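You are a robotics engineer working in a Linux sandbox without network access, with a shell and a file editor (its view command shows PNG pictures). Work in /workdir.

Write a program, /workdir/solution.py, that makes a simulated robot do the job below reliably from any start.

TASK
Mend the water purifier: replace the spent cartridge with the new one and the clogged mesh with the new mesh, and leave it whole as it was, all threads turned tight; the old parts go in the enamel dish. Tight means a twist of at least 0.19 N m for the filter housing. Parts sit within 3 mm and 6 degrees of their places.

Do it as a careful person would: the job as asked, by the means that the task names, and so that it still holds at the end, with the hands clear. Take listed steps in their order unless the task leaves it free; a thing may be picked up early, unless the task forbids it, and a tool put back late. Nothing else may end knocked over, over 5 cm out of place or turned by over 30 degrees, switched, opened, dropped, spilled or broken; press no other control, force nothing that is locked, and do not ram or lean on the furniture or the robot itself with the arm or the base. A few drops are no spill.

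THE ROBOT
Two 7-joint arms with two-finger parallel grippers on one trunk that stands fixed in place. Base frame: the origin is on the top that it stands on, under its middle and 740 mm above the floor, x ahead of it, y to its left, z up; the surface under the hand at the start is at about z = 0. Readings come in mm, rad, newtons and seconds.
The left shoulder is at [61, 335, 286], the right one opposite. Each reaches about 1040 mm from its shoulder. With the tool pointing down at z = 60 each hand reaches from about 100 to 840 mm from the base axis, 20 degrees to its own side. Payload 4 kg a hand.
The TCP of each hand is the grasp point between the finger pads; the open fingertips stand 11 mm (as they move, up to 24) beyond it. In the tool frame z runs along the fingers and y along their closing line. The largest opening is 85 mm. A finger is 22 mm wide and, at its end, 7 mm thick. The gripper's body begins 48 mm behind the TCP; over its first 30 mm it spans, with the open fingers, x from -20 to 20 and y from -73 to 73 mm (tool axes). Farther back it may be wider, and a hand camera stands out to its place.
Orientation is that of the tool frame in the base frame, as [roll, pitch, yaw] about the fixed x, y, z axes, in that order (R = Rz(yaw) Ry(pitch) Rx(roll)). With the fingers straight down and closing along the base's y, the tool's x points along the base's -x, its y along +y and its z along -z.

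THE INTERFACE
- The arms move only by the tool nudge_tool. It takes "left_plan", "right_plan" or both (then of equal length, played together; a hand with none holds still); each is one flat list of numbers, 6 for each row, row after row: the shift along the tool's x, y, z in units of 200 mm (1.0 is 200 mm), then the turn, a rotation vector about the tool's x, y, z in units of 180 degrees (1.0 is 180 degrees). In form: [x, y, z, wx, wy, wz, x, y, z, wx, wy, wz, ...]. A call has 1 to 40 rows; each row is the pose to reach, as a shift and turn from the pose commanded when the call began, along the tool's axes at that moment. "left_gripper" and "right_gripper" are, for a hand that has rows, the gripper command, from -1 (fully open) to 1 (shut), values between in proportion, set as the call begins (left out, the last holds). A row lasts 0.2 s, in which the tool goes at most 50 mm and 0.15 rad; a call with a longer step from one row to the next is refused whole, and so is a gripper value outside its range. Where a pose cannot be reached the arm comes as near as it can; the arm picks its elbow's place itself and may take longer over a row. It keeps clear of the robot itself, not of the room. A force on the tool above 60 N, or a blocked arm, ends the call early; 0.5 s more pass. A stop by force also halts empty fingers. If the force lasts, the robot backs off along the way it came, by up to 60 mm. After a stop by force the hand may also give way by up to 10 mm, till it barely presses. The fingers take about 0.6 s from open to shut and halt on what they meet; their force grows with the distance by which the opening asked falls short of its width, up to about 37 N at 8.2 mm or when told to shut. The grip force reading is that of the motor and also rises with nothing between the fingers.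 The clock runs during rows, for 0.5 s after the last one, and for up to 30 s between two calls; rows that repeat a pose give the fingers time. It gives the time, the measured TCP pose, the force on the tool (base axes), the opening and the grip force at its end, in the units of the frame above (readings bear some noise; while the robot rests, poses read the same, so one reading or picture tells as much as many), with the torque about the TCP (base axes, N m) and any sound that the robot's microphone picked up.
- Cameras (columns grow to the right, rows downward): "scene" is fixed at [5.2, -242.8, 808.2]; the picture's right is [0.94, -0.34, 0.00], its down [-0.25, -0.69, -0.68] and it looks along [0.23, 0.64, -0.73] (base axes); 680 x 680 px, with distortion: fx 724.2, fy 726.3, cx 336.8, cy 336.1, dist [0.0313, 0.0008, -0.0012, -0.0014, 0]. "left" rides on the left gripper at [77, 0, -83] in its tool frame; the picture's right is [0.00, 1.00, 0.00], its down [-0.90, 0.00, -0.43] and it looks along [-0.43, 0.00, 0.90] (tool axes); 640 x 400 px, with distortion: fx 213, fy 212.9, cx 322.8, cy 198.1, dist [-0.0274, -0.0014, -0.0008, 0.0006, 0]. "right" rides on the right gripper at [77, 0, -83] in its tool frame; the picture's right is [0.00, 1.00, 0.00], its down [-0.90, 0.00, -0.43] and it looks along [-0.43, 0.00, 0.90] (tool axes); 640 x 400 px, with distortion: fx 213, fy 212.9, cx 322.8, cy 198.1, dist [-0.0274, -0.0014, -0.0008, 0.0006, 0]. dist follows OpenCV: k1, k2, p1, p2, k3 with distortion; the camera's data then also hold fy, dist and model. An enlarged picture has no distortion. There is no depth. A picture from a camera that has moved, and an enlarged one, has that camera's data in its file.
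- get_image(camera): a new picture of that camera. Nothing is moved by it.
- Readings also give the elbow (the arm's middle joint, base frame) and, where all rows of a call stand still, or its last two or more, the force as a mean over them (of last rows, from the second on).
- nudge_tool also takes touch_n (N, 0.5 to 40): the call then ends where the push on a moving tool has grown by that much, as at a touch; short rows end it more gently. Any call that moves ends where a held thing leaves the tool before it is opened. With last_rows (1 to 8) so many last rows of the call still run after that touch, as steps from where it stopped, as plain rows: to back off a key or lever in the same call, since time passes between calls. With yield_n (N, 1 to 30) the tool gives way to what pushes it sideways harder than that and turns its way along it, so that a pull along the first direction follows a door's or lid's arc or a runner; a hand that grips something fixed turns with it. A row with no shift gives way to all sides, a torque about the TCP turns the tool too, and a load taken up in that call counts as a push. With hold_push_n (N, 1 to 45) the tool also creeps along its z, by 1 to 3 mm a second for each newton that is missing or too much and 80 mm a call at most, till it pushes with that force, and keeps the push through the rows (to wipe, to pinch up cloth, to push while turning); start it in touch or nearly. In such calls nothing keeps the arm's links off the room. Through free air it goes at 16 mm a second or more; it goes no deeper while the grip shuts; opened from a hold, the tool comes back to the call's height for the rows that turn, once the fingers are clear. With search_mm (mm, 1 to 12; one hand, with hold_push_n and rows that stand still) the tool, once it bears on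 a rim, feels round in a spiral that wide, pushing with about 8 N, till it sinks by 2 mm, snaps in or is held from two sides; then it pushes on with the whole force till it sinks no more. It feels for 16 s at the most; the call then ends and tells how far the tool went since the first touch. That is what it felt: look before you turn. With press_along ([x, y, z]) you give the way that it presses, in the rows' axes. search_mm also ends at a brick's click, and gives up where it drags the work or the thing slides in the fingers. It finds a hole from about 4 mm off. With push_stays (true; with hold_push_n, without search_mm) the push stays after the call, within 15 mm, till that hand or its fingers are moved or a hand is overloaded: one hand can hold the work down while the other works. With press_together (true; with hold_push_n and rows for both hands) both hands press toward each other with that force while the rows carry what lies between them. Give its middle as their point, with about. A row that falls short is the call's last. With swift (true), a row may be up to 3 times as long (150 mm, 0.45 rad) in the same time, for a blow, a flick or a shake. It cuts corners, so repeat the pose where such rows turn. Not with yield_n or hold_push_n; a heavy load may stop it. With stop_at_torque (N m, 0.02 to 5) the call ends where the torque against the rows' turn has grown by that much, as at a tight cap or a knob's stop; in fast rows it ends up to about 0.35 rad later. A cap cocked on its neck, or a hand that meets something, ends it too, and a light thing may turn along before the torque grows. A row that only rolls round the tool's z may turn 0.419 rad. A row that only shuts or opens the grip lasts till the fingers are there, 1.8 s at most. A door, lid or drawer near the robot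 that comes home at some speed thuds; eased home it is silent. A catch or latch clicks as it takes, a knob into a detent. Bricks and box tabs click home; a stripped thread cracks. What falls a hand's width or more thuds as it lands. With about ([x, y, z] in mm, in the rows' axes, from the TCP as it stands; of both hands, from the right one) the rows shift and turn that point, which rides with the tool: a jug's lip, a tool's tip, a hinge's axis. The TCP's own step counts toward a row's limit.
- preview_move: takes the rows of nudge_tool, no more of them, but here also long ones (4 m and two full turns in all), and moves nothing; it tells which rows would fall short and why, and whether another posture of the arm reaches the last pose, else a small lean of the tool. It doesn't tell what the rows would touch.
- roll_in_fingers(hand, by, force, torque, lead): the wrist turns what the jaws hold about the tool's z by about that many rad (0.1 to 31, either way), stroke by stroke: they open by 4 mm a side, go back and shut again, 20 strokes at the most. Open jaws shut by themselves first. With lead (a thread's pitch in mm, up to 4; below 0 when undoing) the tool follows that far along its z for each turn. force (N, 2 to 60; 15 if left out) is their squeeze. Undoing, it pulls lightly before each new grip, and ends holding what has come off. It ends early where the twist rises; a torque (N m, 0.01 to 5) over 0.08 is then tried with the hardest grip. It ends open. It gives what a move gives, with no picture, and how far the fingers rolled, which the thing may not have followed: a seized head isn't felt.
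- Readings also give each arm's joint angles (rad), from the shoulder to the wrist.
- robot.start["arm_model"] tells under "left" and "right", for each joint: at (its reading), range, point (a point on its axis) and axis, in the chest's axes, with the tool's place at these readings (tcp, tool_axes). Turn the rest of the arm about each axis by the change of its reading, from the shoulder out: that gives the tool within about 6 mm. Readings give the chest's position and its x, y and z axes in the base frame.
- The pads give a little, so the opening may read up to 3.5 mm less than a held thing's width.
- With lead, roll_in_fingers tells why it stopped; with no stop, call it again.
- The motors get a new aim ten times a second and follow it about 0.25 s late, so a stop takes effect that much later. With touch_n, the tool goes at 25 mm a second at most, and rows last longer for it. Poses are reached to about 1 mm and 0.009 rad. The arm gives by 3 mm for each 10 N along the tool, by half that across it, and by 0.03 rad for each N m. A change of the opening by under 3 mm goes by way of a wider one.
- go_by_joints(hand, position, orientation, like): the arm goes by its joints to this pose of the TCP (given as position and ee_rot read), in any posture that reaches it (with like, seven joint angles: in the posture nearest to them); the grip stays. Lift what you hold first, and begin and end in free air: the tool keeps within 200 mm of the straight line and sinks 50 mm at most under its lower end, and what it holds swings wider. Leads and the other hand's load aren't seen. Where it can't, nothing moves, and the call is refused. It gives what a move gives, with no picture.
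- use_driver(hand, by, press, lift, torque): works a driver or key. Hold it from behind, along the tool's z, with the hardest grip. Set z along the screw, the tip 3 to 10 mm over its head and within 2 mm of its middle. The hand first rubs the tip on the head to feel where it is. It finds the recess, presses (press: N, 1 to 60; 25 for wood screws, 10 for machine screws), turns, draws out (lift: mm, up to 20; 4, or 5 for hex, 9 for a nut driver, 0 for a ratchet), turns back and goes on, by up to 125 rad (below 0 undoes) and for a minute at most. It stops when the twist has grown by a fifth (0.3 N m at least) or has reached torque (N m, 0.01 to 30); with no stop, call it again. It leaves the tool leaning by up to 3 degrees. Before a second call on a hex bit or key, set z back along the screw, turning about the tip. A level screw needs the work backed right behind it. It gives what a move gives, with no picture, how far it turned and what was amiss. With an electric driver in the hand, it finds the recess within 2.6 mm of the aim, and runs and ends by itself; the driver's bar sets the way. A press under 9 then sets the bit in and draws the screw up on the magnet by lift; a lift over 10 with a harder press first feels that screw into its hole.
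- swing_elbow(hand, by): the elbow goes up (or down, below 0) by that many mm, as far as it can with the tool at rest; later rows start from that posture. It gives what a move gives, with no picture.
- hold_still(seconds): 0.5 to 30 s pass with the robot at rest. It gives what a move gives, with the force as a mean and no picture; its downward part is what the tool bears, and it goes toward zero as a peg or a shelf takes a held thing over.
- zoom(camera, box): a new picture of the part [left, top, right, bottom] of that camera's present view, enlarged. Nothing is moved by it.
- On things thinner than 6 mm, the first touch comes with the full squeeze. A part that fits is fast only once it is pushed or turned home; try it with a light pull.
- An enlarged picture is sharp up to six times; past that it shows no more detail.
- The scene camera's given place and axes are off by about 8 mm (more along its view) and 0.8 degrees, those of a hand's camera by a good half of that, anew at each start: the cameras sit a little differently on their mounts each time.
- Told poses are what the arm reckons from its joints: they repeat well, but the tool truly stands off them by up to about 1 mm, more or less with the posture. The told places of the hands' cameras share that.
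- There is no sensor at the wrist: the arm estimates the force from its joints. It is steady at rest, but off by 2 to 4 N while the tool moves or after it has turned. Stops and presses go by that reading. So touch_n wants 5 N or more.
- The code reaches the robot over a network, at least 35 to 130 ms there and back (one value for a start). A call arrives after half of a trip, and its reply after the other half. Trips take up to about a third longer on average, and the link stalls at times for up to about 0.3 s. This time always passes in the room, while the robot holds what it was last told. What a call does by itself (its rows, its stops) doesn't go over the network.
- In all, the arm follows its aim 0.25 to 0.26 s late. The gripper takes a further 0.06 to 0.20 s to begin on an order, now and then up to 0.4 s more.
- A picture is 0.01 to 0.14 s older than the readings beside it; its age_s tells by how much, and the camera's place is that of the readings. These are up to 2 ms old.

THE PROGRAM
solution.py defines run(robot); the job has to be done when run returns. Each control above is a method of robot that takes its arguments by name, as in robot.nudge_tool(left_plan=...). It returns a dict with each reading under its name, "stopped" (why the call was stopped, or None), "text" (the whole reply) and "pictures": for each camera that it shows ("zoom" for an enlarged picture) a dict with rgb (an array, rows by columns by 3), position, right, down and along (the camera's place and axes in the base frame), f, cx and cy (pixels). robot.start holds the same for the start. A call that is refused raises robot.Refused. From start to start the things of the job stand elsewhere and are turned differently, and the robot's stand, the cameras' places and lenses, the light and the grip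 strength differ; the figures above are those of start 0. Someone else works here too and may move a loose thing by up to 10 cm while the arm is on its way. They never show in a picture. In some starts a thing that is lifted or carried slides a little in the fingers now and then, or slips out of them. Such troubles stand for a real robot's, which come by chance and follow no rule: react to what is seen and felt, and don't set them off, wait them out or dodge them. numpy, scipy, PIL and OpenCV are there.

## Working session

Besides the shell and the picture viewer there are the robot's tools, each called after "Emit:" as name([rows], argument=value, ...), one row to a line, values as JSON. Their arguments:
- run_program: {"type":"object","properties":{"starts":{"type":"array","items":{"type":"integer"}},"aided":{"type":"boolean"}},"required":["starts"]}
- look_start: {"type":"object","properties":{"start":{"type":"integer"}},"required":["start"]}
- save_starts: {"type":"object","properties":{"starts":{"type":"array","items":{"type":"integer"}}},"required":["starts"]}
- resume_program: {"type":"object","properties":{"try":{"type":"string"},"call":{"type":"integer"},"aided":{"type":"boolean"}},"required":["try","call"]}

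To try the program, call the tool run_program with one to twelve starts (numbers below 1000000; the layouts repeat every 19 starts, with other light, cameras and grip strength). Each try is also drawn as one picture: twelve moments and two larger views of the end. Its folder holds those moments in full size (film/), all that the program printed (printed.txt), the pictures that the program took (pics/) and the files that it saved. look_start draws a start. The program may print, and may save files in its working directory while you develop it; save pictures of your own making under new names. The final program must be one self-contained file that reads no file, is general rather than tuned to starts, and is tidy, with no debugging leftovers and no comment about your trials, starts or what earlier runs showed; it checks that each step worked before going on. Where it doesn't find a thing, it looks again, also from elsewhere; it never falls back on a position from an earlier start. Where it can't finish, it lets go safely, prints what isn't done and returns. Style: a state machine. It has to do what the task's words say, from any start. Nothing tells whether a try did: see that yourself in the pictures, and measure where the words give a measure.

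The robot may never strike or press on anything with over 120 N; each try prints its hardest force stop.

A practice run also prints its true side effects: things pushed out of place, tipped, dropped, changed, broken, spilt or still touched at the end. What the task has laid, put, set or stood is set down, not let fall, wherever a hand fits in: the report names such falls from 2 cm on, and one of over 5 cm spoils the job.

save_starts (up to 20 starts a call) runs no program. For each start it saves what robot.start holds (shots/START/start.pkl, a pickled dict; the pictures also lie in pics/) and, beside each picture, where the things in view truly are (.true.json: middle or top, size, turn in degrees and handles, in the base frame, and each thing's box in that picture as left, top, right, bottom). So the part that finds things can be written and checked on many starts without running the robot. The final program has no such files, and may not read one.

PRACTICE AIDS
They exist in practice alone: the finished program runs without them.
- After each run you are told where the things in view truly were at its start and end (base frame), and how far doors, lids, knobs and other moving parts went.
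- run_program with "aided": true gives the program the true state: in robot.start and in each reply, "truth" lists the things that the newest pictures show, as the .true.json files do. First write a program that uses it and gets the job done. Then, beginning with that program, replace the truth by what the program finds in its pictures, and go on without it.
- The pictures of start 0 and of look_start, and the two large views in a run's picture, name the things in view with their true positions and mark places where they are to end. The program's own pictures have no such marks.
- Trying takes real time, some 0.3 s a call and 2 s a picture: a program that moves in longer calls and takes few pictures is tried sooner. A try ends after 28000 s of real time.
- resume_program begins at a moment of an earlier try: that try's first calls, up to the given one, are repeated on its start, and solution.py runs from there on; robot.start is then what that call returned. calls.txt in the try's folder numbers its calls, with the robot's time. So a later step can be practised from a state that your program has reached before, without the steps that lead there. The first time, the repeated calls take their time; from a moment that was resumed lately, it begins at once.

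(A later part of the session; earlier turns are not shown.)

```bash
cd /workdir/runs; for s in 0 1 3 8; do echo "--- $s"; head -c 1500 016_start$s/printed.txt | tr -s ' '; done; echo; grep -v '  #' 016_start0/log.txt | cut -c1-210
```

```text
--- 0
The purifier is mended.
 --- 1
PREPARE: the arm fell short
PREPARE: the arm fell short
The purifier is mended.
 --- 3
The purifier is mended.
 --- 8
FETCH: stopped in row 11 (right hand): the held thing left the tool; the commanded pose is now the measured one
SET_DOWN: the new cartridge does not go down
SET_DOWN: the new cartridge is not in its seat
The purifier is mended.
 
    0 == PREPARE  (after call 0, real 0s)
   18 == SURVEY  (after call 4, real 10s)
   41 s1 SEARCH 6 views q[0.63,0.73] 79s purifier [172.9,182.5,1.4] yaw-89.1 err[-1.3,2.5,1.4] tilt0 yaw-89
   41 s2 SEARCH 6 views q[0.67,0.88] 8s leaflet [538.2,133.7,1.6] yaw-97.9 err[3.2,-0.3,1.1] tilt0 yaw-98(old)
   41 s3 SEARCH 6 views q[0.75,0.68] 8s enamel dish [293.4,389.5,-0.0] yaw87.7 err[2.4,4.5,-0.5] tilt0 yaw-92(old)
   41 s4 SEARCH 6 views q[0.76,0.92] 10s blue tray [275.7,-84.6,-0.8] yaw87.7 err[2.7,1.4,-1.3] tilt0 yaw-92
   41 s5 SEARCH 6 views q[0.61,0.76] 5s new cartridge [351.0,190.3,-0.2] ax[0.000,0.000,1.000] err[2.0,2.3,-0.7] tilt0
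   41 s6 SEARCH 6 views q[0.54,0.43] 5s new mesh [316.1,119.6,-0.3] ax[0.000,0.000,1.000] err[0.1,1.6,-0.3] tilt0
   41 == CALIBRATE  (after call 24, real 146s)
   92 s7 CAL 9 q0.82 [1.3,-0.6,8.1,2.7,-2.1,4.5,-0.3] filter housing [175.5,179.6,30.0] ax[-0.001,-0.000,1.000] err[0.5,-0.4,0.0] tilt0
   92 s8 calibrate v006 q0.90 d[-1.7,-1.6,0.0] leaflet [536.5,132.1,1.6] yaw-97.9 err[1.5,-1.9,1.1] tilt0 yaw-98
   92 s9 calibrate v006 q0.85 d[-1.9,-5.4,0.0] enamel dish [291.5,384.0,-0.0] yaw87.9 err[0.5,-1.0,-0.5] tilt0 yaw-92
   92 s10 calibrate v006 q0.72 d[0.1,-2.8,0.0] blue tray [275.8,-87.4,-0.8] yaw88.3 err[2.8,-1.4,-1.3] tilt0 yaw-92
   92 s11 calibrate v006 q0.77 d[-1.3,-2.2,0.0] new cartridge [349.6,188.1,-0.2] ax[0.000,0.000,1.000] err[0.6,0.1,-0.7] tilt0
   92 s12 calibrate v006 q0.52 d[1.2,-2.0,0.0] new mesh [317.3,117.7,-0.3] ax[0.000,0.000,1.000] err[1.3,-0.3,-0.3] tilt0
   92 == UNSCREW filter housing (after call 52, real 205s)
  105 #54 preview SHORT {'right hand would fall short': "row 23, 24, 25, 26, 27, 28, 29 (row 23: the arm would meet the robot's body; short by 0.0 mm and 1.606 rad; another posture of the arm reaches the last p
  105 #55 preview SHORT {'right hand would fall short': "row 25, 26, 27, 28, 29, 30, 31 (row 25: the arm would meet the robot's body; short by 0.0 mm and 1.606 rad; another posture of the arm reaches the last p
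  105 #56 preview SHORT {'right hand would fall short': "row 29, 30, 31, 32, 33, 34, 35 (row 29: the arm would meet the robot's body; short by 0.0 mm and 1.606 rad; another posture of the arm reaches the last p
  105 #57 preview SHORT {'right hand would fall short': "row 31, 32, 33, 34, 35, 36, 37 (row 31: the arm would meet the robot's body; short by 0.0 mm and 1.606 rad; another posture of the arm reaches the last p
  105 #58 preview SHORT {'right hand would fall short': "row 25, 26, 27, 28, 29 (row 25: the arm would meet the robot's body; short by 0.0 mm and 1.606 rad; another posture of the arm reaches the last pose)"}
  105 #59 preview SHORT {'right hand would fall short': "row 27, 28, 29, 30, 31 (row 27: the arm would meet the robot's body; short by 0.0 mm and 1.606 rad; another posture of the arm reaches the last pose)"}
  105 #60 preview SHORT {'right hand would fall short': "row 31, 32, 33, 34, 35 (row 31: the arm would meet the robot's body; short by 0.0 mm and 1.606 rad; another posture of the arm reaches the last pose)"}
  105 #61 preview SHORT {'right hand would fall short': "row 33, 34, 35, 36, 37 (row 33: the arm would meet the robot's body; short by 0.0 mm and 1.606 rad; another posture of the arm reaches the last pose)"}
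  105 #62 preview SHORT {'right hand would fall short': "row 24, 25, 26, 27, 28, 29, 30, 31, 32, 33 (row 24: the arm would meet the robot's body; short by 0.0 mm and 1.606 rad; another posture of the arm reache
  105 #63 preview SHORT {'right hand would fall short': "row 26, 27, 28, 29, 30, 31, 32, 33, 34, 35 (row 26: the arm would meet the robot's body; short by 0.0 mm and 1.606 rad; another posture of the arm reache
  105 #64 preview SHORT {'right hand would fall short': "row 30, 31, 32, 33, 34, 35, 36, 37, 38, 39 (row 30: the arm would meet the robot's body; short by 0.0 mm and 1.606 rad; another posture of the arm reache
  105 #65 preview SHORT {'right hand would fall short': "row 31, 32, 33, 34, 35, 36, 37, 38, 39, 40 (row 31: the arm would meet the robot's body; short by 0.0 mm and 1.606 rad; another posture of the arm reache
  105 #66 preview SHORT {'right hand would fall short': "row 24, 25, 26, 27, 28 (row 24: the arm would meet the robot's body; short by 0.0 mm and 1.606 rad; another posture of the arm reaches the last pose)"}
  105 #67 preview SHORT {'right hand would fall short': "row 26, 27, 28, 29, 30 (row 26: the arm would meet the robot's body; short by 0.0 mm and 1.606 rad; another posture of the arm reaches the last pose)"}
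  105 #68 preview SHORT {'right hand would fall short': "row 30, 31, 32, 33, 34 (row 30: the arm would meet the robot's body; short by 0.0 mm and 1.606 rad; another posture of the arm reaches the last pose)"}
  105 #69 preview SHORT {'right hand would fall short': "row 32, 33, 34, 35, 36 (row 32: the arm would meet the robot's body; short by 0.0 mm and 1.606 rad; another posture of the arm reaches the last pose)"}
  105 #70 preview SHORT {'right hand would fall short': "row 23, 24, 25 (row 23: the arm would meet the robot's body; short by 0.0 mm and 1.606 rad; another posture of the arm reaches the last pose)"}
  105 #71 preview SHORT {'right hand would fall short': "row 25, 26, 27 (row 25: the arm would meet the robot's body; short by 0.0 mm and 1.606 rad; another posture of the arm reaches the last pose)"}
  105 #72 preview SHORT {'right hand would fall short': "row 29, 30, 31 (row 29: the arm would meet the robot's body; short by 0.0 mm and 1.606 rad; another posture of the arm reaches the last pose)"}
  105 #73 preview SHORT {'right hand would fall short': "row 31, 32, 33 (row 31: the arm would meet the robot's body; short by 0.0 mm and 1.606 rad; another posture of the arm reaches the last pose)"}
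  105 #74 preview SHORT {'right hand would fall short': "row 24, 25, 26, 27, 28, 29, 30, 31 (row 24: the arm would meet the robot's body; short by 0.0 mm and 1.606 rad; another posture of the arm reaches the la
  105 #75 preview SHORT {'right hand would fall short': "row 26, 27, 28, 29, 30, 31, 32, 33 (row 26: the arm would meet the robot's body; short by 0.0 mm and 1.606 rad; another posture of the arm reaches the la
  105 #76 preview SHORT {'right hand would fall short': "row 30, 31, 32, 33, 34, 35, 36, 37 (row 30: the arm would meet the robot's body; short by 0.0 mm and 1.606 rad; another posture of the arm reaches the la
  105 #77 preview SHORT {'right hand would fall short': "row 32, 33, 34, 35, 36, 37, 38, 39 (row 32: the arm would meet the robot's body; short by 0.0 mm and 1.606 rad; another posture of the arm reaches the la
  110 s13 refresh v016 q0.85 d[0.4,-0.1,0.0] purifier [175.9,179.5,0.0] yaw-89.2 err[1.7,-0.5,0.0] tilt0 yaw-89 | filter housing err[0.9,-0.5,0.0] tilt0
  110 s14 refresh v016 q0.88 d[0.1,-0.4,0.0] enamel dish [291.5,383.7,-0.0] yaw87.9 err[0.5,-1.3,-0.5] tilt0 yaw-92
  110 s15 refresh v016 q0.80 d[0.2,-0.5,0.0] new cartridge [349.9,187.6,-0.2] ax[0.000,0.000,1.000] err[0.9,-0.4,-0.7] tilt0
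  110 s16 refresh v016 q0.80 d[0.1,-1.0,0.0] new mesh [317.3,116.7,-0.3] ax[0.000,0.000,1.000] err[1.3,-1.3,-0.3] tilt0
  110 s17 measure_purifier v017 q0.87 d[-0.3,0.2,0.0] purifier [175.7,179.7,0.0] yaw-89.1 err[1.4,-0.3,0.0] tilt0 yaw-89 | filter housing err[0.6,-0.4,0.0] tilt0
  198 s18 unscrew v018 q0.88 d[-1.8,-0.3,-0.3] purifier [173.9,179.4,-0.2] yaw-89.0 err[0.7,-0.6,-0.2] tilt0 yaw-89
  201 == CARRY filter housing (after call 126, real 382s)
  201 s19 measure_hold v019 q0.72 d[-0.6,-0.5,0.3] filter housing [175.2,179.0,157.8] ax[0.003,0.002,1.000] err[0.4,-0.9,-0.2] tilt0
  206 s20 refresh v020 q0.74 d[3.1,0.7,0.0] blue tray [278.9,-86.7,-0.8] yaw88.2 err[5.9,-0.7,-1.3] tilt0 yaw-92
  206 == SET_DOWN filter housing (after call 131, real 389s)
  210 s21 measure_hold v021 q0.85 d[1.1,0.3,0.1] filter housing [284.1,-71.8,18.1] ax[-0.003,-0.006,1.000] err[0.9,-0.2,-0.9] tilt0
  216 s22 measure_hold v022 q0.84 d[-0.0,0.0,0.1] filter housing [282.7,-72.0,3.7] ax[-0.002,-0.001,1.000] err[0.6,-1.0,-0.3] tilt0
  219 s23 measure v023 q0.87 d[0.5,-0.4,0.4] filter housing [283.3,-72.4,4.2] ax[0.000,0.000,1.000] err[0.3,-0.4,0.2] tilt0
  219 == FETCH retainer (after call 142, real 409s)
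  224 s24 refresh v024 q0.76 d[-1.1,-0.0,0.0] purifier [174.6,179.6,0.0] yaw-89.3 err[1.3,-0.4,0.0] tilt0 yaw-89 | retainer err[-0.5,-0.4,0.0] tilt0
  224 s25 refresh v024 q0.80 d[-0.6,-0.2,0.0] new cartridge [349.3,187.4,-0.2] ax[0.000,0.000,1.000] err[0.3,-0.6,-0.7] tilt0
  224 s26 refresh v024 q0.63 d[-1.4,0.8,0.0] new mesh [316.0,117.5,-0.3] ax[0.000,0.000,1.000] err[-0.0,-0.5,-0.3] tilt0
  224 s27 measure_purifier v025 q0.68 d[0.7,0.1,0.0] purifier [175.2,179.7,0.0] yaw-89.5 err[1.9,-0.3,0.0] tilt0 yaw-89 | retainer err[0.2,-0.3,0.0] tilt0
  224 s28 measure v025 q0.83 d[0.1,-0.0,-0.1] retainer [175.3,179.7,121.9] ax[0.000,0.000,1.000] err[0.3,-0.3,-0.1] tilt0
  237 == CARRY retainer (after call 155, real 431s)
  237 s29 measure_hold v026 q0.76 d[0.2,0.3,0.2] retainer [175.4,179.8,158.1] ax[0.002,0.014,1.000] err[0.5,-0.1,0.1] tilt0
  243 s30 refresh v027 q0.80 d[-0.9,-0.5,0.0] purifier [174.3,179.2,0.0] yaw-89.2 err[1.1,-0.8,0.0] tilt0 yaw-89 | clogged mesh err[0.3,-0.8,0.0] tilt0
  243 s31 refresh v027 q0.90 d[-0.6,-0.1,0.0] enamel dish [290.9,383.6,-0.0] yaw87.9 err[-0.1,-1.4,-0.5] tilt0 yaw-92
  243 == SET_DOWN retainer (after call 160, real 441s)
  247 s32 measure_hold v028 q0.65 d[0.1,-0.8,-0.2] retainer [66.5,179.1,13.6] ax[-0.004,0.002,1.000] err[0.5,-0.9,-0.4] tilt1
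  250 s33 measure_hold v029 q0.74 d[0.0,-0.1,-0.1] retainer [67.4,179.6,0.1] ax[-0.000,-0.000,1.000] err[0.4,-0.4,0.1] tilt1
  254 s34 measure v030 q0.83 d[0.4,0.1,-0.3] retainer [67.8,179.7,-0.2] ax[0.000,0.000,1.000] err[0.8,-0.3,-0.2] tilt0
  254 == FETCH clogged mesh (after call 169, real 459s)
  259 s35 refresh v031 q0.70 d[0.2,0.7,0.0] purifier [174.5,179.8,0.0] yaw-89.0 err[1.3,-0.1,0.0] tilt0 yaw-89 | clogged mesh err[0.4,-0.2,0.0] tilt0
  259 s36 refresh v031 q0.83 d[0.1,0.4,-0.0] new cartridge [349.4,187.8,-0.2] ax[0.000,0.000,1.000] err[0.4,-0.2,-0.7] tilt0
  259 s37 refresh v031 q0.64 d[0.1,0.2,0.0] new mesh [316.1,117.7,-0.3] ax[0.000,0.000,1.000] err[0.1,-0.3,-0.3] tilt0
  259 s38 refresh v031 q0.73 d[-0.1,1.0,0.0] retainer [67.7,180.7,-0.2] ax[0.000,0.000,1.000] err[0.7,0.7,-0.2] tilt0
  259 s39 measure_purifier v032 q0.72 d[0.5,-0.0,0.0] purifier [175.0,179.8,0.0] yaw-89.2 err[1.7,-0.2,0.0] tilt0 yaw-89 | clogged mesh err[1.0,-0.2,0.0] tilt0
  259 s40 measure v032 q0.84 d[0.1,0.2,0.3] clogged mesh [175.0,180.0,30.4] ax[0.000,0.000,1.000] err[1.0,-0.0,0.4] tilt0
  273 == CARRY clogged mesh (after call 181, real 481s)
  273 s41 measure_hold v033 q0.74 d[-1.6,0.3,0.1] clogged mesh [175.8,178.2,157.2] ax[0.009,0.007,1.000] err[0.1,-0.6,-0.8] tilt1
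  275 s42 refresh v034 q0.92 d[-0.3,0.6,0.0] enamel dish [290.6,384.2,-0.0] yaw87.9 err[-0.4,-0.8,-0.5] tilt0 yaw-92
  275 s43 refresh v034 q0.87 d[-1.0,0.0,0.0] new cartridge [348.4,187.8,-0.2] ax[0.000,0.000,1.000] err[-0.6,-0.2,-0.7] tilt0
  275 == SET_DOWN clogged mesh (after call 185, real 485s)
  279 s44 measure_hold v035 q0.74 d[-0.2,0.1,-0.4] clogged mesh [289.4,343.5,18.2] ax[0.004,-0.001,1.000] err[0.6,-0.5,-0.8] tilt1
  283 s45 measure_hold v036 q0.74 d[0.0,-0.4,-0.0] clogged mesh [289.0,344.2,3.5] ax[0.012,-0.006,1.000] err[0.5,-1.0,-0.6] tilt1
  286 s46 measure v037 q0.67 d[0.3,-0.2,0.9] clogged mesh [289.3,344.0,4.3] ax[0.000,0.000,1.000] err[0.3,-1.0,0.3] tilt0
  286 == FETCH spent cartridge (after call 194, real 500s)
  290 s47 refresh v038 q0.69 d[-1.0,-0.8,0.0] purifier [174.0,179.1,0.0] yaw-89.1 err[0.8,-0.9,0.0] tilt0 yaw-89 | spent cartridge err[-0.0,-1.0,-0.5] tilt0
  290 s48 refresh v038 q0.91 d[-0.1,-0.4,0.0] enamel dish [290.5,383.9,-0.0] yaw88.0 err[-0.5,-1.1,-0.5] tilt0 yaw-92
  290 s49 refresh v038 q0.75 d[0.7,-0.5,0.0] new cartridge [349.0,187.4,-0.2] ax[0.000,0.000,1.000] err[0.0,-0.6,-0.7] tilt0
  290 s50 refresh v038 q0.67 d[-0.3,-0.2,0.0] retainer [67.3,180.5,-0.2] ax[0.000,0.000,1.000] err[0.3,0.5,-0.2] tilt0
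  290 s51 refresh v038 q0.75 d[-0.4,-0.2,0.0] clogged mesh [288.9,343.8,4.3] ax[0.000,0.000,1.000] err[-0.1,-1.2,0.3] tilt0
  290 s52 measure_purifier v039 q0.79 d[0.5,0.3,0.0] purifier [174.5,179.3,0.0] yaw-89.0 err[1.3,-0.7,0.0] tilt0 yaw-89 | spent cartridge err[0.4,-0.7,-0.5] tilt0
  290 s53 measure v039 q0.79 d[-0.0,-0.0,-0.3] spent cartridge [174.4,179.3,29.7] ax[0.000,0.000,1.000] err[0.4,-0.7,-0.8] tilt0
  302 == CARRY spent cartridge (after call 205, real 516s)
  302 s54 measure_hold v040 q0.83 d[-0.2,0.0,0.1] spent cartridge [174.4,179.3,157.8] ax[-0.001,0.003,1.000] err[0.4,-0.6,-0.7] tilt0
  304 s55 refresh v041 q0.79 d[0.2,0.9,0.0] enamel dish [290.7,384.8,-0.0] yaw87.9 err[-0.3,-0.2,-0.5] tilt0 yaw-92
  304 s56 refresh v041 q0.79 d[-0.8,-2.6,0.0] clogged mesh [288.1,341.1,4.3] ax[0.000,0.000,1.000] err[-0.9,-3.9,0.3] tilt0
  304 == SET_DOWN spent cartridge (after call 209, real 521s)
  309 s57 measure_hold v042 q0.88 d[0.3,0.8,0.1] spent cartridge [293.5,422.9,18.0] ax[-0.005,-0.001,1.000] err[0.3,-1.1,-0.5] tilt0
  315 s58 measure_hold v043 q0.87 d[-0.4,-0.3,-0.3] spent cartridge [291.0,424.5,4.1] ax[0.004,0.003,1.000] err[0.2,-0.4,-0.4] tilt0
  318 s59 measure v044 q0.79 d[0.2,0.2,-0.2] spent cartridge [291.1,424.7,3.9] ax[0.000,0.000,1.000] err[0.1,-0.3,-0.6] tilt0
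  318 == FETCH new cartridge (after call 220, real 538s)
  321 s60 refresh v045 q0.64 d[0.6,0.2,0.0] purifier [175.1,179.6,0.0] yaw-89.1 err[1.9,-0.4,0.0] tilt0 yaw-89 | neck
  321 s61 refresh v045 q0.77 d[1.1,-0.2,0.0] enamel dish [291.8,384.6,-0.0] yaw87.8 err[0.8,-0.4,-0.5] tilt0 yaw-92
  321 s62 refresh v045 q0.76 d[0.0,0.7,0.0] new cartridge [349.1,188.1,-0.2] ax[0.000,0.000,1.000] err[0.1,0.1,-0.7] tilt0
  321 s63 refresh v045 q0.65 d[0.6,0.2,0.0] new mesh [316.7,117.9,-0.3] ax[0.000,0.000,1.000] err[0.7,-0.1,-0.3] tilt0
  321 s64 refresh v045 q0.67 d[1.7,0.6,-0.0] retainer [69.0,181.1,-0.2] ax[0.000,0.000,1.000] err[2.0,1.1,-0.2] tilt0
  321 s65 refresh v045 q0.59 d[1.8,3.0,0.0] clogged mesh [289.9,344.1,4.3] ax[0.000,0.000,1.000] err[0.9,-0.9,0.3] tilt0
  321 s66 measure v046 q0.77 d[0.2,-0.5,-0.4] new cartridge [349.3,187.6,-0.6] ax[0.000,0.000,1.000] err[0.3,-0.4,-1.1] tilt0
  334 == CARRY new cartridge (after call 231, real 552s)
  334 s67 measure_hold v047 q0.78 d[-0.1,0.7,-0.0] new cartridge [349.4,187.2,157.2] ax[0.000,-0.002,1.000] err[0.4,-0.9,-0.3] tilt0
  337 s68 refresh v048 q0.64 d[-0.5,0.8,-0.0] purifier [174.6,180.3,0.0] yaw-89.2 err[1.3,0.4,0.0] tilt0 yaw-89 | neck
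  337 s69 refresh v048 q0.70 d[-0.4,-0.3,0.0] new mesh [316.3,117.6,-0.3] ax[0.000,0.000,1.000] err[0.3,-0.4,-0.3] tilt0
  337 s70 refresh v048 q0.62 d[-1.0,-0.1,0.0] retainer [68.0,181.0,-0.2] ax[0.000,0.000,1.000] err[1.0,1.0,-0.2] tilt0
  337 s71 refresh v048 q0.77 d[-1.0,2.1,0.0] filter housing [282.3,-70.3,4.2] ax[0.000,0.000,1.000] err[-0.7,1.7,0.2] tilt0
  337 s72 measure_purifier v049 q0.52 d[0.3,-0.3,0.0] purifier [174.9,180.0,0.0] yaw-89.1 err[1.6,0.0,0.0] tilt0 yaw-89 | neck
  337 == SET_DOWN new cartridge (after call 236, real 558s)
  341 s73 measure_hold v050 q0.80 d[-0.4,-0.1,-0.1] new cartridge [174.7,180.6,53.2] ax[-0.001,-0.007,1.000] err[0.6,-0.8,-1.3] tilt0
  346 s74 measure_hold v051 q0.77 d[1.0,0.2,0.1] new cartridge [175.0,180.0,29.4] ax[-0.004,-0.006,1.000] err[0.8,-1.3,-1.1] tilt0
  350 s75 measure v052 q0.83 d[-0.3,-0.9,-0.3] new cartridge [174.7,179.1,29.1] ax[0.000,0.000,1.000] err[0.7,-0.9,-1.4] tilt0
  350 == FETCH new mesh (after call 246, real 574s)
  353 s76 refresh v053 q0.75 d[-0.7,0.2,0.0] purifier [174.1,180.2,0.0] yaw-89.2 err[0.9,0.2,0.0] tilt0 yaw-89 | new cartridge err[0.1,0.2,-0.5] tilt0
  353 s77 refresh v053 q0.80 d[-1.6,1.9,0.0] blue tray [277.3,-84.8,-0.8] yaw87.9 err[4.3,1.2,-1.3] tilt0 yaw-92
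  353 s78 refresh v053 q0.55 d[0.4,-0.2,0.0] new mesh [316.7,117.4,-0.3] ax[0.000,0.000,1.000] err[0.7,-0.6,-0.3] tilt0
  353 s79 measure v054 q0.69 d[0.2,-0.2,0.9] new mesh [316.9,117.2,0.6] ax[0.000,0.000,1.000] err[0.9,-0.8,0.6] tilt0
  368 == CARRY new mesh (after call 259, real 593s)
  368 s80 measure_hold v055 q0.73 d[-0.2,0.5,1.6] new mesh [318.1,115.9,156.4] ax[-0.000,-0.000,1.000] err[0.1,-1.2,-0.6] tilt0
  370 s81 refresh v056 q0.79 d[0.2,-0.3,0.0] purifier [174.4,179.9,0.0] yaw-89.2 err[1.1,-0.1,0.0] tilt0 yaw-89 | new cartridge err[0.3,-0.2,-0.5] tilt0
  370 s82 refresh v056 q0.62 d[-0.2,-0.5,0.0] retainer [67.8,180.5,-0.2] ax[0.000,0.000,1.000] err[0.8,0.5,-0.2] tilt0
  370 s83 refresh v056 q0.80 d[0.4,-0.4,0.0] filter housing [282.6,-70.7,4.2] ax[0.000,0.000,1.000] err[-0.4,1.3,0.2] tilt0
  370 s84 measure_purifier v057 q0.62 d[0.7,-0.1,0.0] purifier [175.0,179.7,0.0] yaw-89.1 err[1.8,-0.3,0.0] tilt0 yaw-89 | new cartridge err[1.0,-0.3,-0.5] tilt0
  370 == SET_DOWN new mesh (after call 264, real 600s)
  373 s85 measure_hold v058 q0.71 d[-0.3,-0.5,-1.2] new mesh [174.2,179.6,139.2] ax[0.010,0.006,1.000] err[0.6,-0.2,-0.8] tilt1
  388 s86 measure_hold v059 q0.65 d[-0.4,0.2,-0.4] new mesh [174.7,179.7,30.6] ax[0.009,0.009,1.000] err[0.0,-1.0,0.6] tilt1
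  391 s87 measure v060 q0.81 d[0.4,0.6,-0.7] new mesh [175.0,180.3,29.9] ax[0.000,0.000,1.000] err[1.0,-0.7,-0.1] tilt0
  391 == FETCH retainer (after call 276, real 633s)
  397 s88 refresh v061 q0.77 d[-0.5,0.0,0.0] purifier [174.6,179.8,0.0] yaw-89.1 err[1.4,-0.2,0.0] tilt0 yaw-89 | new mesh err[0.5,-1.3,0.0] tilt0
  397 s89 refresh v061 q0.82 d[-0.5,-0.8,0.0] retainer [67.3,179.7,-0.2] ax[0.000,0.000,1.000] err[0.3,-0.3,-0.2] tilt0
  397 s90 refresh v061 q0.85 d[0.2,0.0,0.0] spent cartridge [291.3,424.7,3.9] ax[0.000,0.000,1.000] err[0.3,-0.3,-0.6] tilt0
  397 s91 refresh v061 q0.72 d[-1.7,-0.7,-0.0] clogged mesh [288.2,343.4,4.3] ax[0.000,0.000,1.000] err[-0.8,-1.6,0.3] tilt0
  397 s92 measure v062 q0.83 d[0.7,0.2,-0.2] retainer [68.0,179.9,-0.4] ax[0.000,0.000,1.000] err[1.0,-0.1,-0.4] tilt0
  410 == CARRY retainer (after call 287, real 656s)
  410 s93 measure_hold v063 q0.75 d[0.0,-0.5,-0.1] retainer [67.7,179.6,158.6] ax[-0.009,0.012,1.000] err[0.7,-0.3,-0.4] tilt0
  413 s94 refresh v064 q0.75 d[-0.0,0.2,0.0] purifier [174.5,180.0,0.0] yaw-89.2 err[1.3,0.0,0.0] tilt0 yaw-89 | new mesh err[0.5,-1.0,0.0] tilt0
  413 s95 refresh v064 q0.68 d[-0.1,-0.2,-0.0] filter housing [282.5,-70.9,4.2] ax[0.000,0.000,1.000] err[-0.5,1.1,0.2] tilt0
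  413 s96 measure_purifier v065 q0.66 d[0.4,0.2,0.0] purifier [174.9,180.2,0.0] yaw-89.3 err[1.6,0.3,0.0] tilt0 yaw-89 | new mesh err[0.9,-0.8,0.0] tilt0
  413 == SET_DOWN retainer (after call 292, real 665s)
  417 s97 measure_hold v066 q0.77 d[0.3,1.1,-0.3] retainer [175.7,179.6,138.5] ax[0.002,-0.006,1.000] err[0.7,-0.4,0.5] tilt1
  421 s98 measure_hold v067 q0.77 d[0.5,-0.0,0.1] retainer [174.9,180.6,122.1] ax[0.004,0.002,1.000] err[0.9,-0.3,0.1] tilt0
  424 s99 measure v068 q0.81 d[0.1,-0.4,-0.3] retainer [175.0,180.3,121.8] ax[0.000,0.000,1.000] err[1.0,-0.7,-0.2] tilt0
  424 == FETCH filter housing (after call 301, real 683s)
  428 s100 refresh v069 q0.73 d[1.1,-2.2,0.0] blue tray [278.4,-86.9,-0.8] yaw88.6 err[5.4,-0.9,-1.3] tilt0 yaw-92
  428 s101 refresh v069 q0.85 d[0.8,-1.1,0.0] filter housing [283.3,-72.0,4.2] ax[0.000,0.000,1.000] err[0.3,-0.0,0.2] tilt0
  428 s102 measure v070 q0.87 d[0.1,-0.4,0.1] filter housing [283.4,-72.4,4.3] ax[0.000,0.000,1.000] err[0.4,-0.4,0.3] tilt0
  440 == CARRY filter housing (after call 312, real 705s)
  440 s103 measure_hold v071 q0.87 d[0.4,0.9,0.7] filter housing [284.9,-72.6,157.5] ax[-0.007,-0.000,1.000] err[0.5,-0.6,-0.5] tilt0
  443 s104 refresh v072 q0.85 d[-0.3,-0.0,0.0] purifier [174.6,180.2,0.0] yaw-89.3 err[1.3,0.2,0.0] tilt0 yaw-89 | retainer err[0.5,-0.9,0.0] tilt0
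  443 s105 measure_purifier v073 q0.78 d[0.4,-0.3,0.0] purifier [175.0,179.9,0.0] yaw-89.3 err[1.7,-0.1,0.0] tilt0 yaw-89 | retainer err[0.9,-1.1,0.0] tilt0
  443 == SET_DOWN filter housing (after call 317, real 714s)
  447 s106 measure_hold v074 q0.83 d[-0.4,-0.4,0.2] filter housing [174.6,179.3,146.4] ax[-0.003,-0.000,1.000] err[0.4,-0.7,-0.6] tilt0
  461 s107 measure_hold v075 q0.80 d[-0.4,0.0,0.2] filter housing [174.7,179.6,38.3] ax[-0.001,-0.007,1.000] err[0.6,-0.9,-0.7] tilt0
  464 s108 measure v076 q0.85 d[0.0,0.1,0.9] filter housing [174.7,179.7,39.2] ax[0.000,0.000,1.000] err[0.7,-0.3,0.2] tilt0
  464 == TIGHTEN filter housing (after call 329, real 748s)
  469 s109 refresh v077 q0.86 d[-0.6,-0.9,0.0] purifier [174.4,179.0,0.0] yaw-89.0 err[1.2,-0.9,0.0] tilt0 yaw-89 | filter housing err[0.3,-1.0,0.0] tilt0
  469 s110 refresh v077 q0.85 d[-0.3,-1.1,0.0] enamel dish [291.5,383.5,-0.0] yaw88.0 err[0.5,-1.5,-0.5] tilt0 yaw-92
  469 s111 refresh v077 q0.70 d[-4.3,1.5,0.0] blue tray [274.0,-85.4,-0.8] yaw87.9 err[1.0,0.6,-1.3] tilt0 yaw-92
  469 s112 refresh v077 q0.81 d[0.5,-0.1,0.0] spent cartridge [291.8,424.6,3.9] ax[0.000,0.000,1.000] err[0.8,-0.4,-0.6] tilt0
  469 s113 measure_purifier v078 q0.85 d[0.2,0.4,0.0] purifier [174.6,179.4,0.0] yaw-89.0 err[1.4,-0.5,0.0] tilt0 yaw-89 | filter housing err[0.5,-0.6,0.0] tilt0
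  581 == INSPECT filter housing (after call 392, real 902s)
  581 s114 refresh v079 q0.79 d[-0.1,0.7,0.0] purifier [174.5,180.1,0.0] yaw-90.2 err[0.9,-0.9,0.0] tilt0 yaw-90 | filter housing err[-0.5,-0.9,0.0] tilt0
  581 s115 refresh v079 q0.87 d[-0.8,0.4,0.0] enamel dish [290.6,383.9,-0.0] yaw87.9 err[-0.4,-1.1,-0.5] tilt0 yaw-92
  581 s116 refresh v079 q0.86 d[-1.9,1.5,0.0] blue tray [272.1,-83.9,-0.8] yaw87.8 err[-0.9,2.1,-1.3] tilt0 yaw-92
  581 s117 refresh v079 q0.80 d[-0.7,0.5,0.0] spent cartridge [291.1,425.1,3.9] ax[0.000,0.000,1.000] err[0.1,0.1,-0.6] tilt0
  581 s118 refresh v079 q0.76 d[0.5,0.4,0.0] clogged mesh [288.7,343.8,4.3] ax[0.000,0.000,1.000] err[-0.3,-1.2,0.3] tilt0
  581 s119 measure v080 q0.81 d[0.6,0.0,0.1] filter housing [175.0,180.1,30.2] ax[0.000,0.000,1.000] err[0.0,-0.9,0.2] tilt0
  589 s120 refresh v081 q0.68 d[0.4,0.1,0.0] purifier [174.9,180.2,0.0] yaw-90.4 err[1.2,-0.8,0.0] tilt0 yaw-90 | filter housing err[0.4,-0.8,0.2] tilt0
  589 s121 refresh v081 q0.76 d[1.1,0.3,0.0] enamel dish [291.8,384.2,-0.0] yaw87.7 err[0.8,-0.8,-0.5] tilt0 yaw-92
  589 s122 refresh v081 q0.77 d[0.5,-0.2,0.0] spent cartridge [291.7,424.9,3.9] ax[0.000,0.000,1.000] err[0.7,-0.1,-0.6] tilt0
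  589 s123 refresh v081 q0.48 d[0.8,-0.2,0.0] clogged mesh [289.5,343.7,4.3] ax[0.000,0.000,1.000] err[0.5,-1.3,0.3] tilt0
  592 END []
```

View /workdir/runs/016_start0/film.png

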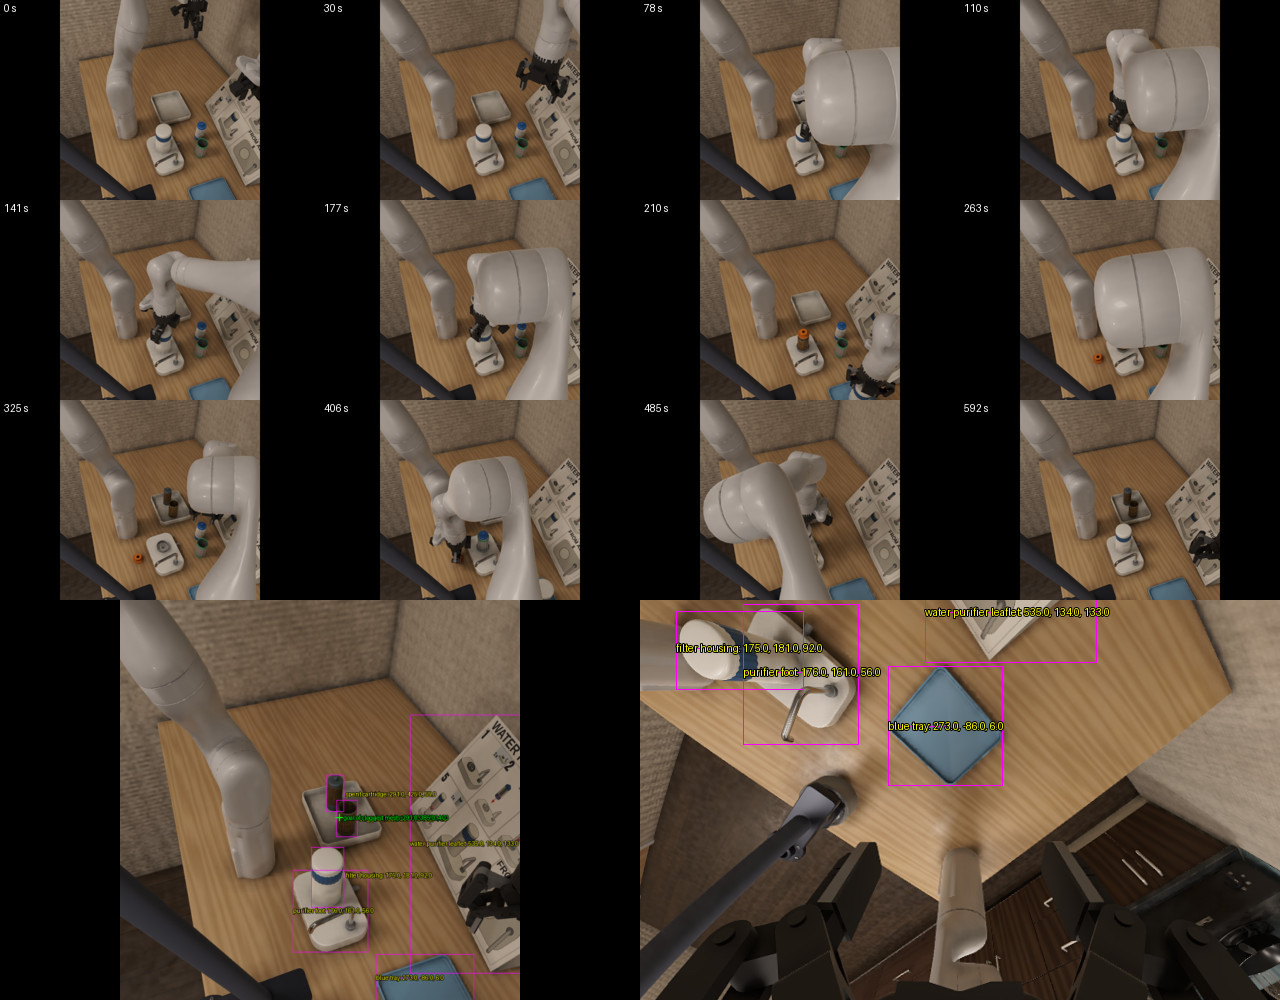

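```bash
cd /workdir/runs; sed -n '/== TIGHTEN/,/== INSPECT/p' 016_start0/log.txt | grep '#' | cut -c1-200; grep -m1 'preview SHORT' 016_start0/log.txt
```

```text
  465   #330 nudge {plan:1,gripper:-0.81} [173.8,180.0,212.4] h1.377 l-0.009 F[1.3,-1.7,-0.9] Tz0.03 w77.2 q3 0.20 
  469   #332 nudge {plan:16} [175.5,179.5,212.9] h-2.986 l-0.002 F[3.5,-3.7,-2.8] Tz-0.03 w77.2 q3 -0.26 
  472   #335 nudge {plan:3} [174.7,179.9,212.9] h-2.988 l-0.002 F[3.8,-3.6,-2.8] Tz-0.07 w77.2 q3 -0.26 
  473   #336 nudge {plan:3} [174.3,179.2,193.3] h-2.978 l0.002 F[5.2,-2.9,-1.3] Tz0.07 w77.2 q3 -0.26 
  476   #337 nudge {plan:14,touch_n:7} [174.4,179.2,140.8] h-2.988 l0.000 F[-1.0,0.6,-1.1] Tz-0.09 w77.2 q3 -0.26 
  477   #338 nudge {plan:3} [174.2,179.4,138.6] h-2.988 l0.000 F[-0.2,0.8,-0.6] Tz-0.05 w77.2 q3 -0.26 
  479   #339 nudge {plan:1,gripper:1.0} [173.8,180.4,139.1] h-2.986 l-0.002 F[-0.6,2.0,-0.5] Tz-0.13 w60.1 q3 -0.26 
  480   #340 nudge {plan:1} [173.8,180.4,139.0] h-2.986 l-0.002 F[-1.1,1.9,2.5] Tz-0.12 w60.1 q3 -0.26 
  485   #341 nudge {plan:23,stop_at_torque:0.6} [174.3,180.2,136.9] h-0.604 l0.002 F[-5.7,4.7,4.2] Tz0.03 w60.1 q3 0.76 
  486   #342 nudge {plan:1,gripper:-0.81} [174.8,179.5,135.5] h-0.604 l-0.002 F[-5.5,4.3,1.7] Tz-0.1 w77.2 q3 0.76 
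  491   #343 nudge {plan:21} [174.7,179.5,137.8] h-2.979 l-0.002 F[-0.1,0.8,0.5] Tz0.06 w76.8 q3 -0.26 
  492   #344 nudge {plan:3} [174.6,179.7,137.3] h-2.990 l0.003 F[0.1,0.0,0.2] Tz0.05 w76.8 q3 -0.26 
  493   #345 nudge {plan:1,gripper:1.0} [174.3,180.7,137.8] h-2.990 l0.003 F[1.2,1.8,0.4] Tz0.05 w60.5 q3 -0.26 
  494   #346 nudge {plan:1} [174.3,180.7,137.7] h-2.990 l0.003 F[1.6,1.6,3.5] Tz0.04 w60.5 q3 -0.26 
  499   #347 nudge {plan:23,stop_at_torque:0.6} [173.9,180.6,135.9] h-0.600 l-0.000 F[-6.3,7.5,4.7] Tz-0.13 w60.5 q3 0.77 
  501   #348 nudge {plan:1,gripper:-0.81} [173.9,180.6,135.8] h-0.602 l-0.000 F[-6.3,3.4,1.3] Tz-0.11 w77.2 q3 0.77 
  506   #349 nudge {plan:21} [174.8,180.0,136.4] h-2.983 l0.002 F[-1.4,0.6,-1.9] Tz0.03 w77.2 q3 -0.26 
  507   #350 nudge {plan:3} [174.3,179.1,135.8] h-2.988 l0.002 F[-1.5,1.1,-1.9] Tz0.06 w77.2 q3 -0.26 
  508   #351 nudge {plan:3} [174.3,179.1,135.6] h-2.988 l-0.002 F[-0.8,0.4,-0.9] Tz0.02 w77.2 q3 -0.26 
  509   #352 nudge {plan:3} [174.3,179.0,134.6] h-2.988 l-0.002 F[-0.8,1.4,-1.1] Tz0.0 w77.2 q3 -0.26 
  511   #353 nudge {plan:1,gripper:1.0} [174.1,180.9,135.5] h-2.986 l0.000 F[-1.9,3.3,-0.3] Tz0.02 w60.5 q3 -0.26 
  512   #354 nudge {plan:1} [174.1,180.9,135.5] h-2.986 l0.000 F[-2.2,3.3,2.4] Tz0.03 w60.5 q3 -0.26 
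  517   #355 nudge {plan:23,stop_at_torque:0.6} [174.3,180.8,133.6] h-0.597 l0.003 F[-7.0,4.7,5.7] Tz-0.1 w60.5 q3 0.77 
  518   #356 nudge {plan:1,gripper:-0.81} [174.3,180.8,133.6] h-0.597 l0.003 F[-5.3,2.4,0.8] Tz-0.18 w77.2 q3 0.77 
  523   #357 nudge {plan:21} [174.1,179.6,133.9] h-2.981 l0.002 F[-0.2,-2.5,-0.5] Tz0.05 w77.2 q3 -0.24 
  524   #358 nudge {plan:3} [175.1,179.1,133.9] h-2.984 l-0.002 F[-0.1,-1.5,-1.3] Tz0.09 w77.2 q3 -0.24 
  525   #359 nudge {plan:3} [174.1,179.5,132.8] h-2.985 l0.002 F[-1.0,-0.8,-0.7] Tz0.07 w77.2 q3 -0.24 
  526   #360 nudge {plan:3} [174.0,179.5,133.9] h-2.985 l0.002 F[-1.0,-0.7,-0.2] Tz0.03 w77.2 q3 -0.24 
  528   #361 nudge {plan:1,gripper:1.0} [175.2,181.3,134.5] h-2.984 l-0.002 F[1.0,2.8,0.5] Tz0.0 w60.1 q3 -0.24 
  529   #362 nudge {plan:1} [175.2,181.3,134.5] h-2.984 l-0.002 F[1.9,2.4,4.2] Tz0.0 w60.1 q3 -0.24 
  534   #363 nudge {plan:23,stop_at_torque:0.6} [173.7,181.9,132.9] h-0.600 l-0.000 F[-7.2,6.1,4.0] Tz-0.06 w60.1 q3 0.76 
  536   #364 nudge {plan:1,gripper:-0.81} [173.7,181.9,132.8] h-0.602 l-0.000 F[-6.2,1.2,0.1] Tz-0.06 w77.2 q3 0.76 
  540   #365 nudge {plan:21} [175.0,179.3,132.3] h-2.983 l0.001 F[-0.5,-1.4,0.1] Tz-0.08 w76.8 q3 -0.27 
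  541   #366 nudge {plan:3} [174.0,179.7,132.3] h-2.986 l-0.002 F[-0.2,-2.2,1.3] Tz-0.11 w76.8 q3 -0.27 
  542   #367 nudge {plan:3} [175.1,179.3,131.5] h-2.986 l0.002 F[-0.6,-1.4,1.0] Tz-0.15 w77.2 q3 -0.26 
  544   #368 nudge {plan:3} [173.8,178.9,131.4] h-2.986 l-0.002 F[-1.2,-1.5,1.2] Tz-0.08 w77.2 q3 -0.27 
  545   #369 nudge {plan:1,gripper:1.0} [173.4,181.3,132.6] h-2.982 l-0.004 F[-1.2,1.4,1.5] Tz-0.15 w60.5 q3 -0.27 
  546   #370 nudge {plan:1} [173.4,181.3,132.6] h-2.982 l-0.002 F[-1.3,2.4,4.9] Tz-0.14 w60.5 q3 -0.27 
  550   #371 nudge {plan:14,stop_at_torque:0.6} [174.8,182.1,131.4] h1.053 l-0.007 F[-3.7,7.1,2.0] Tz0.08 w60.5 q3 0.33 
  551   #372 nudge {plan:1,gripper:-0.81} [174.7,182.1,131.3] h1.053 l-0.007 F[-4.5,2.2,-1.3] Tz0.05 w77.6 q3 0.33 
  554   #373 nudge {plan:12} [174.3,179.0,130.6] h-2.981 l0.002 F[1.5,-1.4,0.0] Tz0.08 w77.6 q3 -0.27 
  555   #374 nudge {plan:3} [174.2,179.1,131.1] h-2.984 l0.001 F[1.6,-1.6,-0.2] Tz0.09 w77.6 q3 -0.27 
  556   #375 nudge {plan:3} [175.1,180.1,130.1] h-2.985 l-0.011 F[0.6,-0.9,-0.4] Tz0.13 w77.6 q3 -0.27 
  558   #376 nudge {plan:3} [174.8,179.1,131.4] h-2.985 l0.001 F[0.5,-0.5,-1.4] Tz0.1 w77.6 q3 -0.27 
  559   #377 nudge {plan:1,gripper:1.0} [174.1,181.2,132.3] h-2.985 l0.005 F[0.1,2.0,-1.7] Tz0.02 w60.5 q3 -0.27 
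  560   #378 nudge {plan:1} [174.1,181.2,132.3] h-2.985 l0.005 F[-0.7,0.5,5.0] Tz0.01 w60.5 q3 -0.27 
  562   #379 nudge {plan:5} [174.1,181.2,132.3] h-3.086 l0.005 F[-1.3,1.1,6.4] Tz0.07 w60.5 q3 -0.24 
  563   #380 nudge {plan:5} [174.1,181.2,132.2] h3.104 l0.003 F[-1.6,-0.3,6.9] Tz0.06 w60.5 q3 -0.22 
  565   #381 nudge {plan:5} [174.0,181.1,132.2] h2.997 l0.004 F[-0.3,2.1,6.8] Tz0.18 w60.5 q3 -0.20 
  566   #382 nudge {plan:5} [174.0,181.1,132.1] h2.901 l0.003 F[-2.3,1.6,6.9] Tz0.1 w60.5 q3 -0.17 
  568   #383 nudge {plan:5} [174.0,181.1,132.1] h2.803 l0.004 F[-1.8,1.7,6.4] Tz0.12 w60.5 q3 -0.15 
  569   #384 nudge {plan:5} [174.0,181.1,132.0] h2.703 l0.003 F[-2.4,1.6,5.7] Tz0.09 w60.5 q3 -0.13 
  571   #385 nudge {plan:5} [174.0,181.1,132.0] h2.604 l0.004 F[-1.6,3.4,5.7] Tz0.24 w60.5 q3 -0.10 
  572   #386 nudge {plan:5} [174.0,181.1,131.9] h2.507 l0.002 F[-2.6,3.1,6.5] Tz0.35 w60.5 q3 -0.05 
  574   #387 nudge {plan:5} [174.0,181.0,131.9] h2.407 l0.002 F[-2.2,3.4,4.5] Tz0.33 w60.5 q3 -0.03 
  576   #388 nudge {plan:5} [174.0,181.0,131.8] h2.312 l-0.002 F[-2.7,2.8,7.0] Tz0.4 w60.5 q3 -0.01 
  577   #389 nudge {plan:5} [174.1,181.4,131.7] h2.225 l-0.002 F[-1.3,2.8,6.8] Tz0.73 w60.5 q3 0.01 
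  578   #390 nudge {plan:1} [174.4,181.0,131.7] h2.208 l-0.000 F[-1.2,1.0,-1.7] Tz0.46 w60.5 q3 0.02 
  579   #391 nudge {plan:1,gripper:-1.0} [173.6,181.6,132.9] h2.197 l-0.000 F[-2.2,1.3,-0.7] Tz0.07 w85.2 q3 0.02 
  581   #392 nudge {plan:5} [174.1,180.8,203.8] h2.197 l0.005 F[-2.6,0.8,-0.7] Tz-0.01 w85.2 q3 0.01 
  105 #54 preview SHORT {'right hand would fall short': "row 23, 24, 25, 26, 27, 28, 29 (row 23: the arm would meet the robot's body; short by 0.0 mm and 1.606 rad; another posture of the arm reaches the last pose)"}
```

```bash
cd /workdir/runs; head -20 016_start1/log.txt | cut -c1-420; grep -n -E '==|!!' 016_start8/log.txt | cut -c1-200; for s in 0 1 3 8; do grep -c 'preview SHORT' 016_start$s/log.txt; done
```

```text
    0 == PREPARE  (after call 0, real 0s)
    2   #1 nudge {left_plan:5} [445.8,-576.9,343.0] h3.141 l-0.000 F[-0.2,0.8,0.6] Tz-0.02 w85.2 q3 0.56 {'left hand out of reach, approached as far as the arm can': 'row 3 (row 3: joint 6 at its end (1 is at the shoulder); short by 12.0 mm and 0.0 rad)'}
    2 !! SETBACK the arm fell short
    2 == RECOVER  (after call 1, real 1s)
    3   #2 hold_ {seconds:1} [445.8,-576.9,343.0] h3.141 l-0.000 F[-0.5,0.8,0.6] Tz-0.03 w85.2 q3 0.56 
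    4   #3 nudge {plan:1,gripper:-1.0} [445.8,-576.9,343.0] h3.141 l-0.000 F[-0.4,1.1,0.2] Tz-0.03 w85.2 q3 0.56 
    5   #4 nudge {plan:3} [445.8,-576.9,343.0] h3.141 l-0.000 F[-0.5,1.4,-0.2] Tz-0.04 w85.2 q3 0.56 
    5 == PREPARE  (after call 4, real 3s)
    6   #5 nudge {left_plan:3} [445.8,-576.9,343.0] h3.141 l-0.000 F[-0.4,1.6,0.1] Tz-0.03 w85.2 q3 0.56 {'left hand out of reach, approached as far as the arm can': 'row 1 (row 1: joint 6 at its end (1 is at the shoulder); short by 10.0 mm and 0.0 rad)'}
    6 !! SETBACK the arm fell short
    6 == RECOVER  (after call 5, real 4s)
    8   #6 hold_ {seconds:1} [445.8,-576.9,343.0] h3.141 l-0.000 F[-0.4,2.3,0.6] Tz-0.04 w85.2 q3 0.56 
    8   #7 nudge {plan:1,gripper:-1.0} [445.8,-576.9,343.0] h3.141 l-0.000 F[-0.5,2.2,1.2] Tz-0.02 w85.2 q3 0.56 
   10   #8 nudge {plan:3} [445.8,-576.9,343.0] h3.141 l-0.000 F[-0.5,1.9,1.1] Tz-0.04 w85.2 q3 0.56 
   10 == PREPARE  (after call 8, real 5s)
   11   #9 nudge {left_plan:3} [445.8,-576.9,343.0] h3.141 l-0.000 F[-0.4,1.4,0.9] Tz-0.06 w85.2 q3 0.56 
   13   #10 nudge {plan:5} [445.5,-577.1,430.1] h3.141 l0.002 F[-0.5,1.4,1.2] Tz-0.15 w85.2 q3 0.57 
   21   #11 go_by {} [445.6,-577.0,429.9] h3.141 l0.002 F[-1.2,-0.9,1.2] Tz-0.09 w85.2 q3 0.57 
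   28   #12 go_by {} [281.5,-120.0,400.0] h0.756 l-0.002 F[0.9,-2.1,-2.7] Tz0.33 w85.2 q3 -0.16 
   28 == SURVEY  (after call 12, real 17s)
1:    0 == PREPARE  (after call 0, real 0s)
6:   20 == SURVEY  (after call 4, real 11s)
21:   44 == CALIBRATE  (after call 24, real 152s)
38:   97 == UNSCREW filter housing (after call 52, real 211s)
129:  217 == CARRY filter housing (after call 142, real 430s)
136:  220 == SET_DOWN filter housing (after call 146, real 436s)
146:  231 == FETCH retainer (after call 155, real 450s)
162:  248 == CARRY retainer (after call 168, real 471s)
167:  250 == SET_DOWN retainer (after call 172, real 476s)
178:  264 == FETCH clogged mesh (after call 182, real 492s)
194:  284 == CARRY clogged mesh (after call 194, real 511s)
199:  286 == SET_DOWN clogged mesh (after call 198, real 516s)
211:  301 == FETCH spent cartridge (after call 209, real 534s)
226:  320 == CARRY spent cartridge (after call 221, real 549s)
234:  322 == SET_DOWN spent cartridge (after call 225, real 554s)
246:  336 == FETCH new cartridge (after call 236, real 572s)
262:  356 !! SETBACK stopped in row 11 (right hand): the held thing left the tool; the commanded pose is now the measured one
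263:  356 == RECOVER new cartridge (after call 249, real 592s)
267:  360 == SURVEY new cartridge (after call 252, real 595s)
272:  369 == FETCH new cartridge (after call 261, real 613s)
289:  402 == CARRY new cartridge (after call 274, real 643s)
299:  406 == SET_DOWN new cartridge (after call 279, real 656s)
406:  531 !! SETBACK the new cartridge does not go down
407:  531 == RECOVER new cartridge (after call 385, real 836s)
410:  536 == SURVEY new cartridge (after call 387, real 840s)
416:  547 == CARRY new cartridge (after call 397, real 857s)
425:  553 == SET_DOWN new cartridge (after call 402, real 867s)
437:  567 !! SETBACK the new cartridge is not in its seat
438:  567 == RECOVER new cartridge (after call 412, real 884s)
442:  572 == FETCH new cartridge (after call 415, real 886s)
471:  591 == CARRY new cartridge (after call 438, real 920s)
479:  594 == SET_DOWN new cartridge (after call 443, real 930s)
489:  607 == FETCH new mesh (after call 452, real 947s)
502:  628 == CARRY new mesh (after call 465, real 973s)
509:  631 == SET_DOWN new mesh (after call 470, real 981s)
522:  652 == FETCH retainer (after call 482, real 1017s)
537:  669 == CARRY retainer (after call 493, real 1036s)
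544:  671 == SET_DOWN retainer (after call 498, real 1045s)
556:  685 == FETCH filter housing (after call 509, real 1073s)
570:  706 == CARRY filter housing (after call 522, real 1104s)
576:  708 == SET_DOWN filter housing (after call 527, real 1113s)
587:  727 == TIGHTEN filter housing (after call 537, real 1148s)
659:  856 == INSPECT filter housing (after call 605, real 1376s)
24
18
24
48
```

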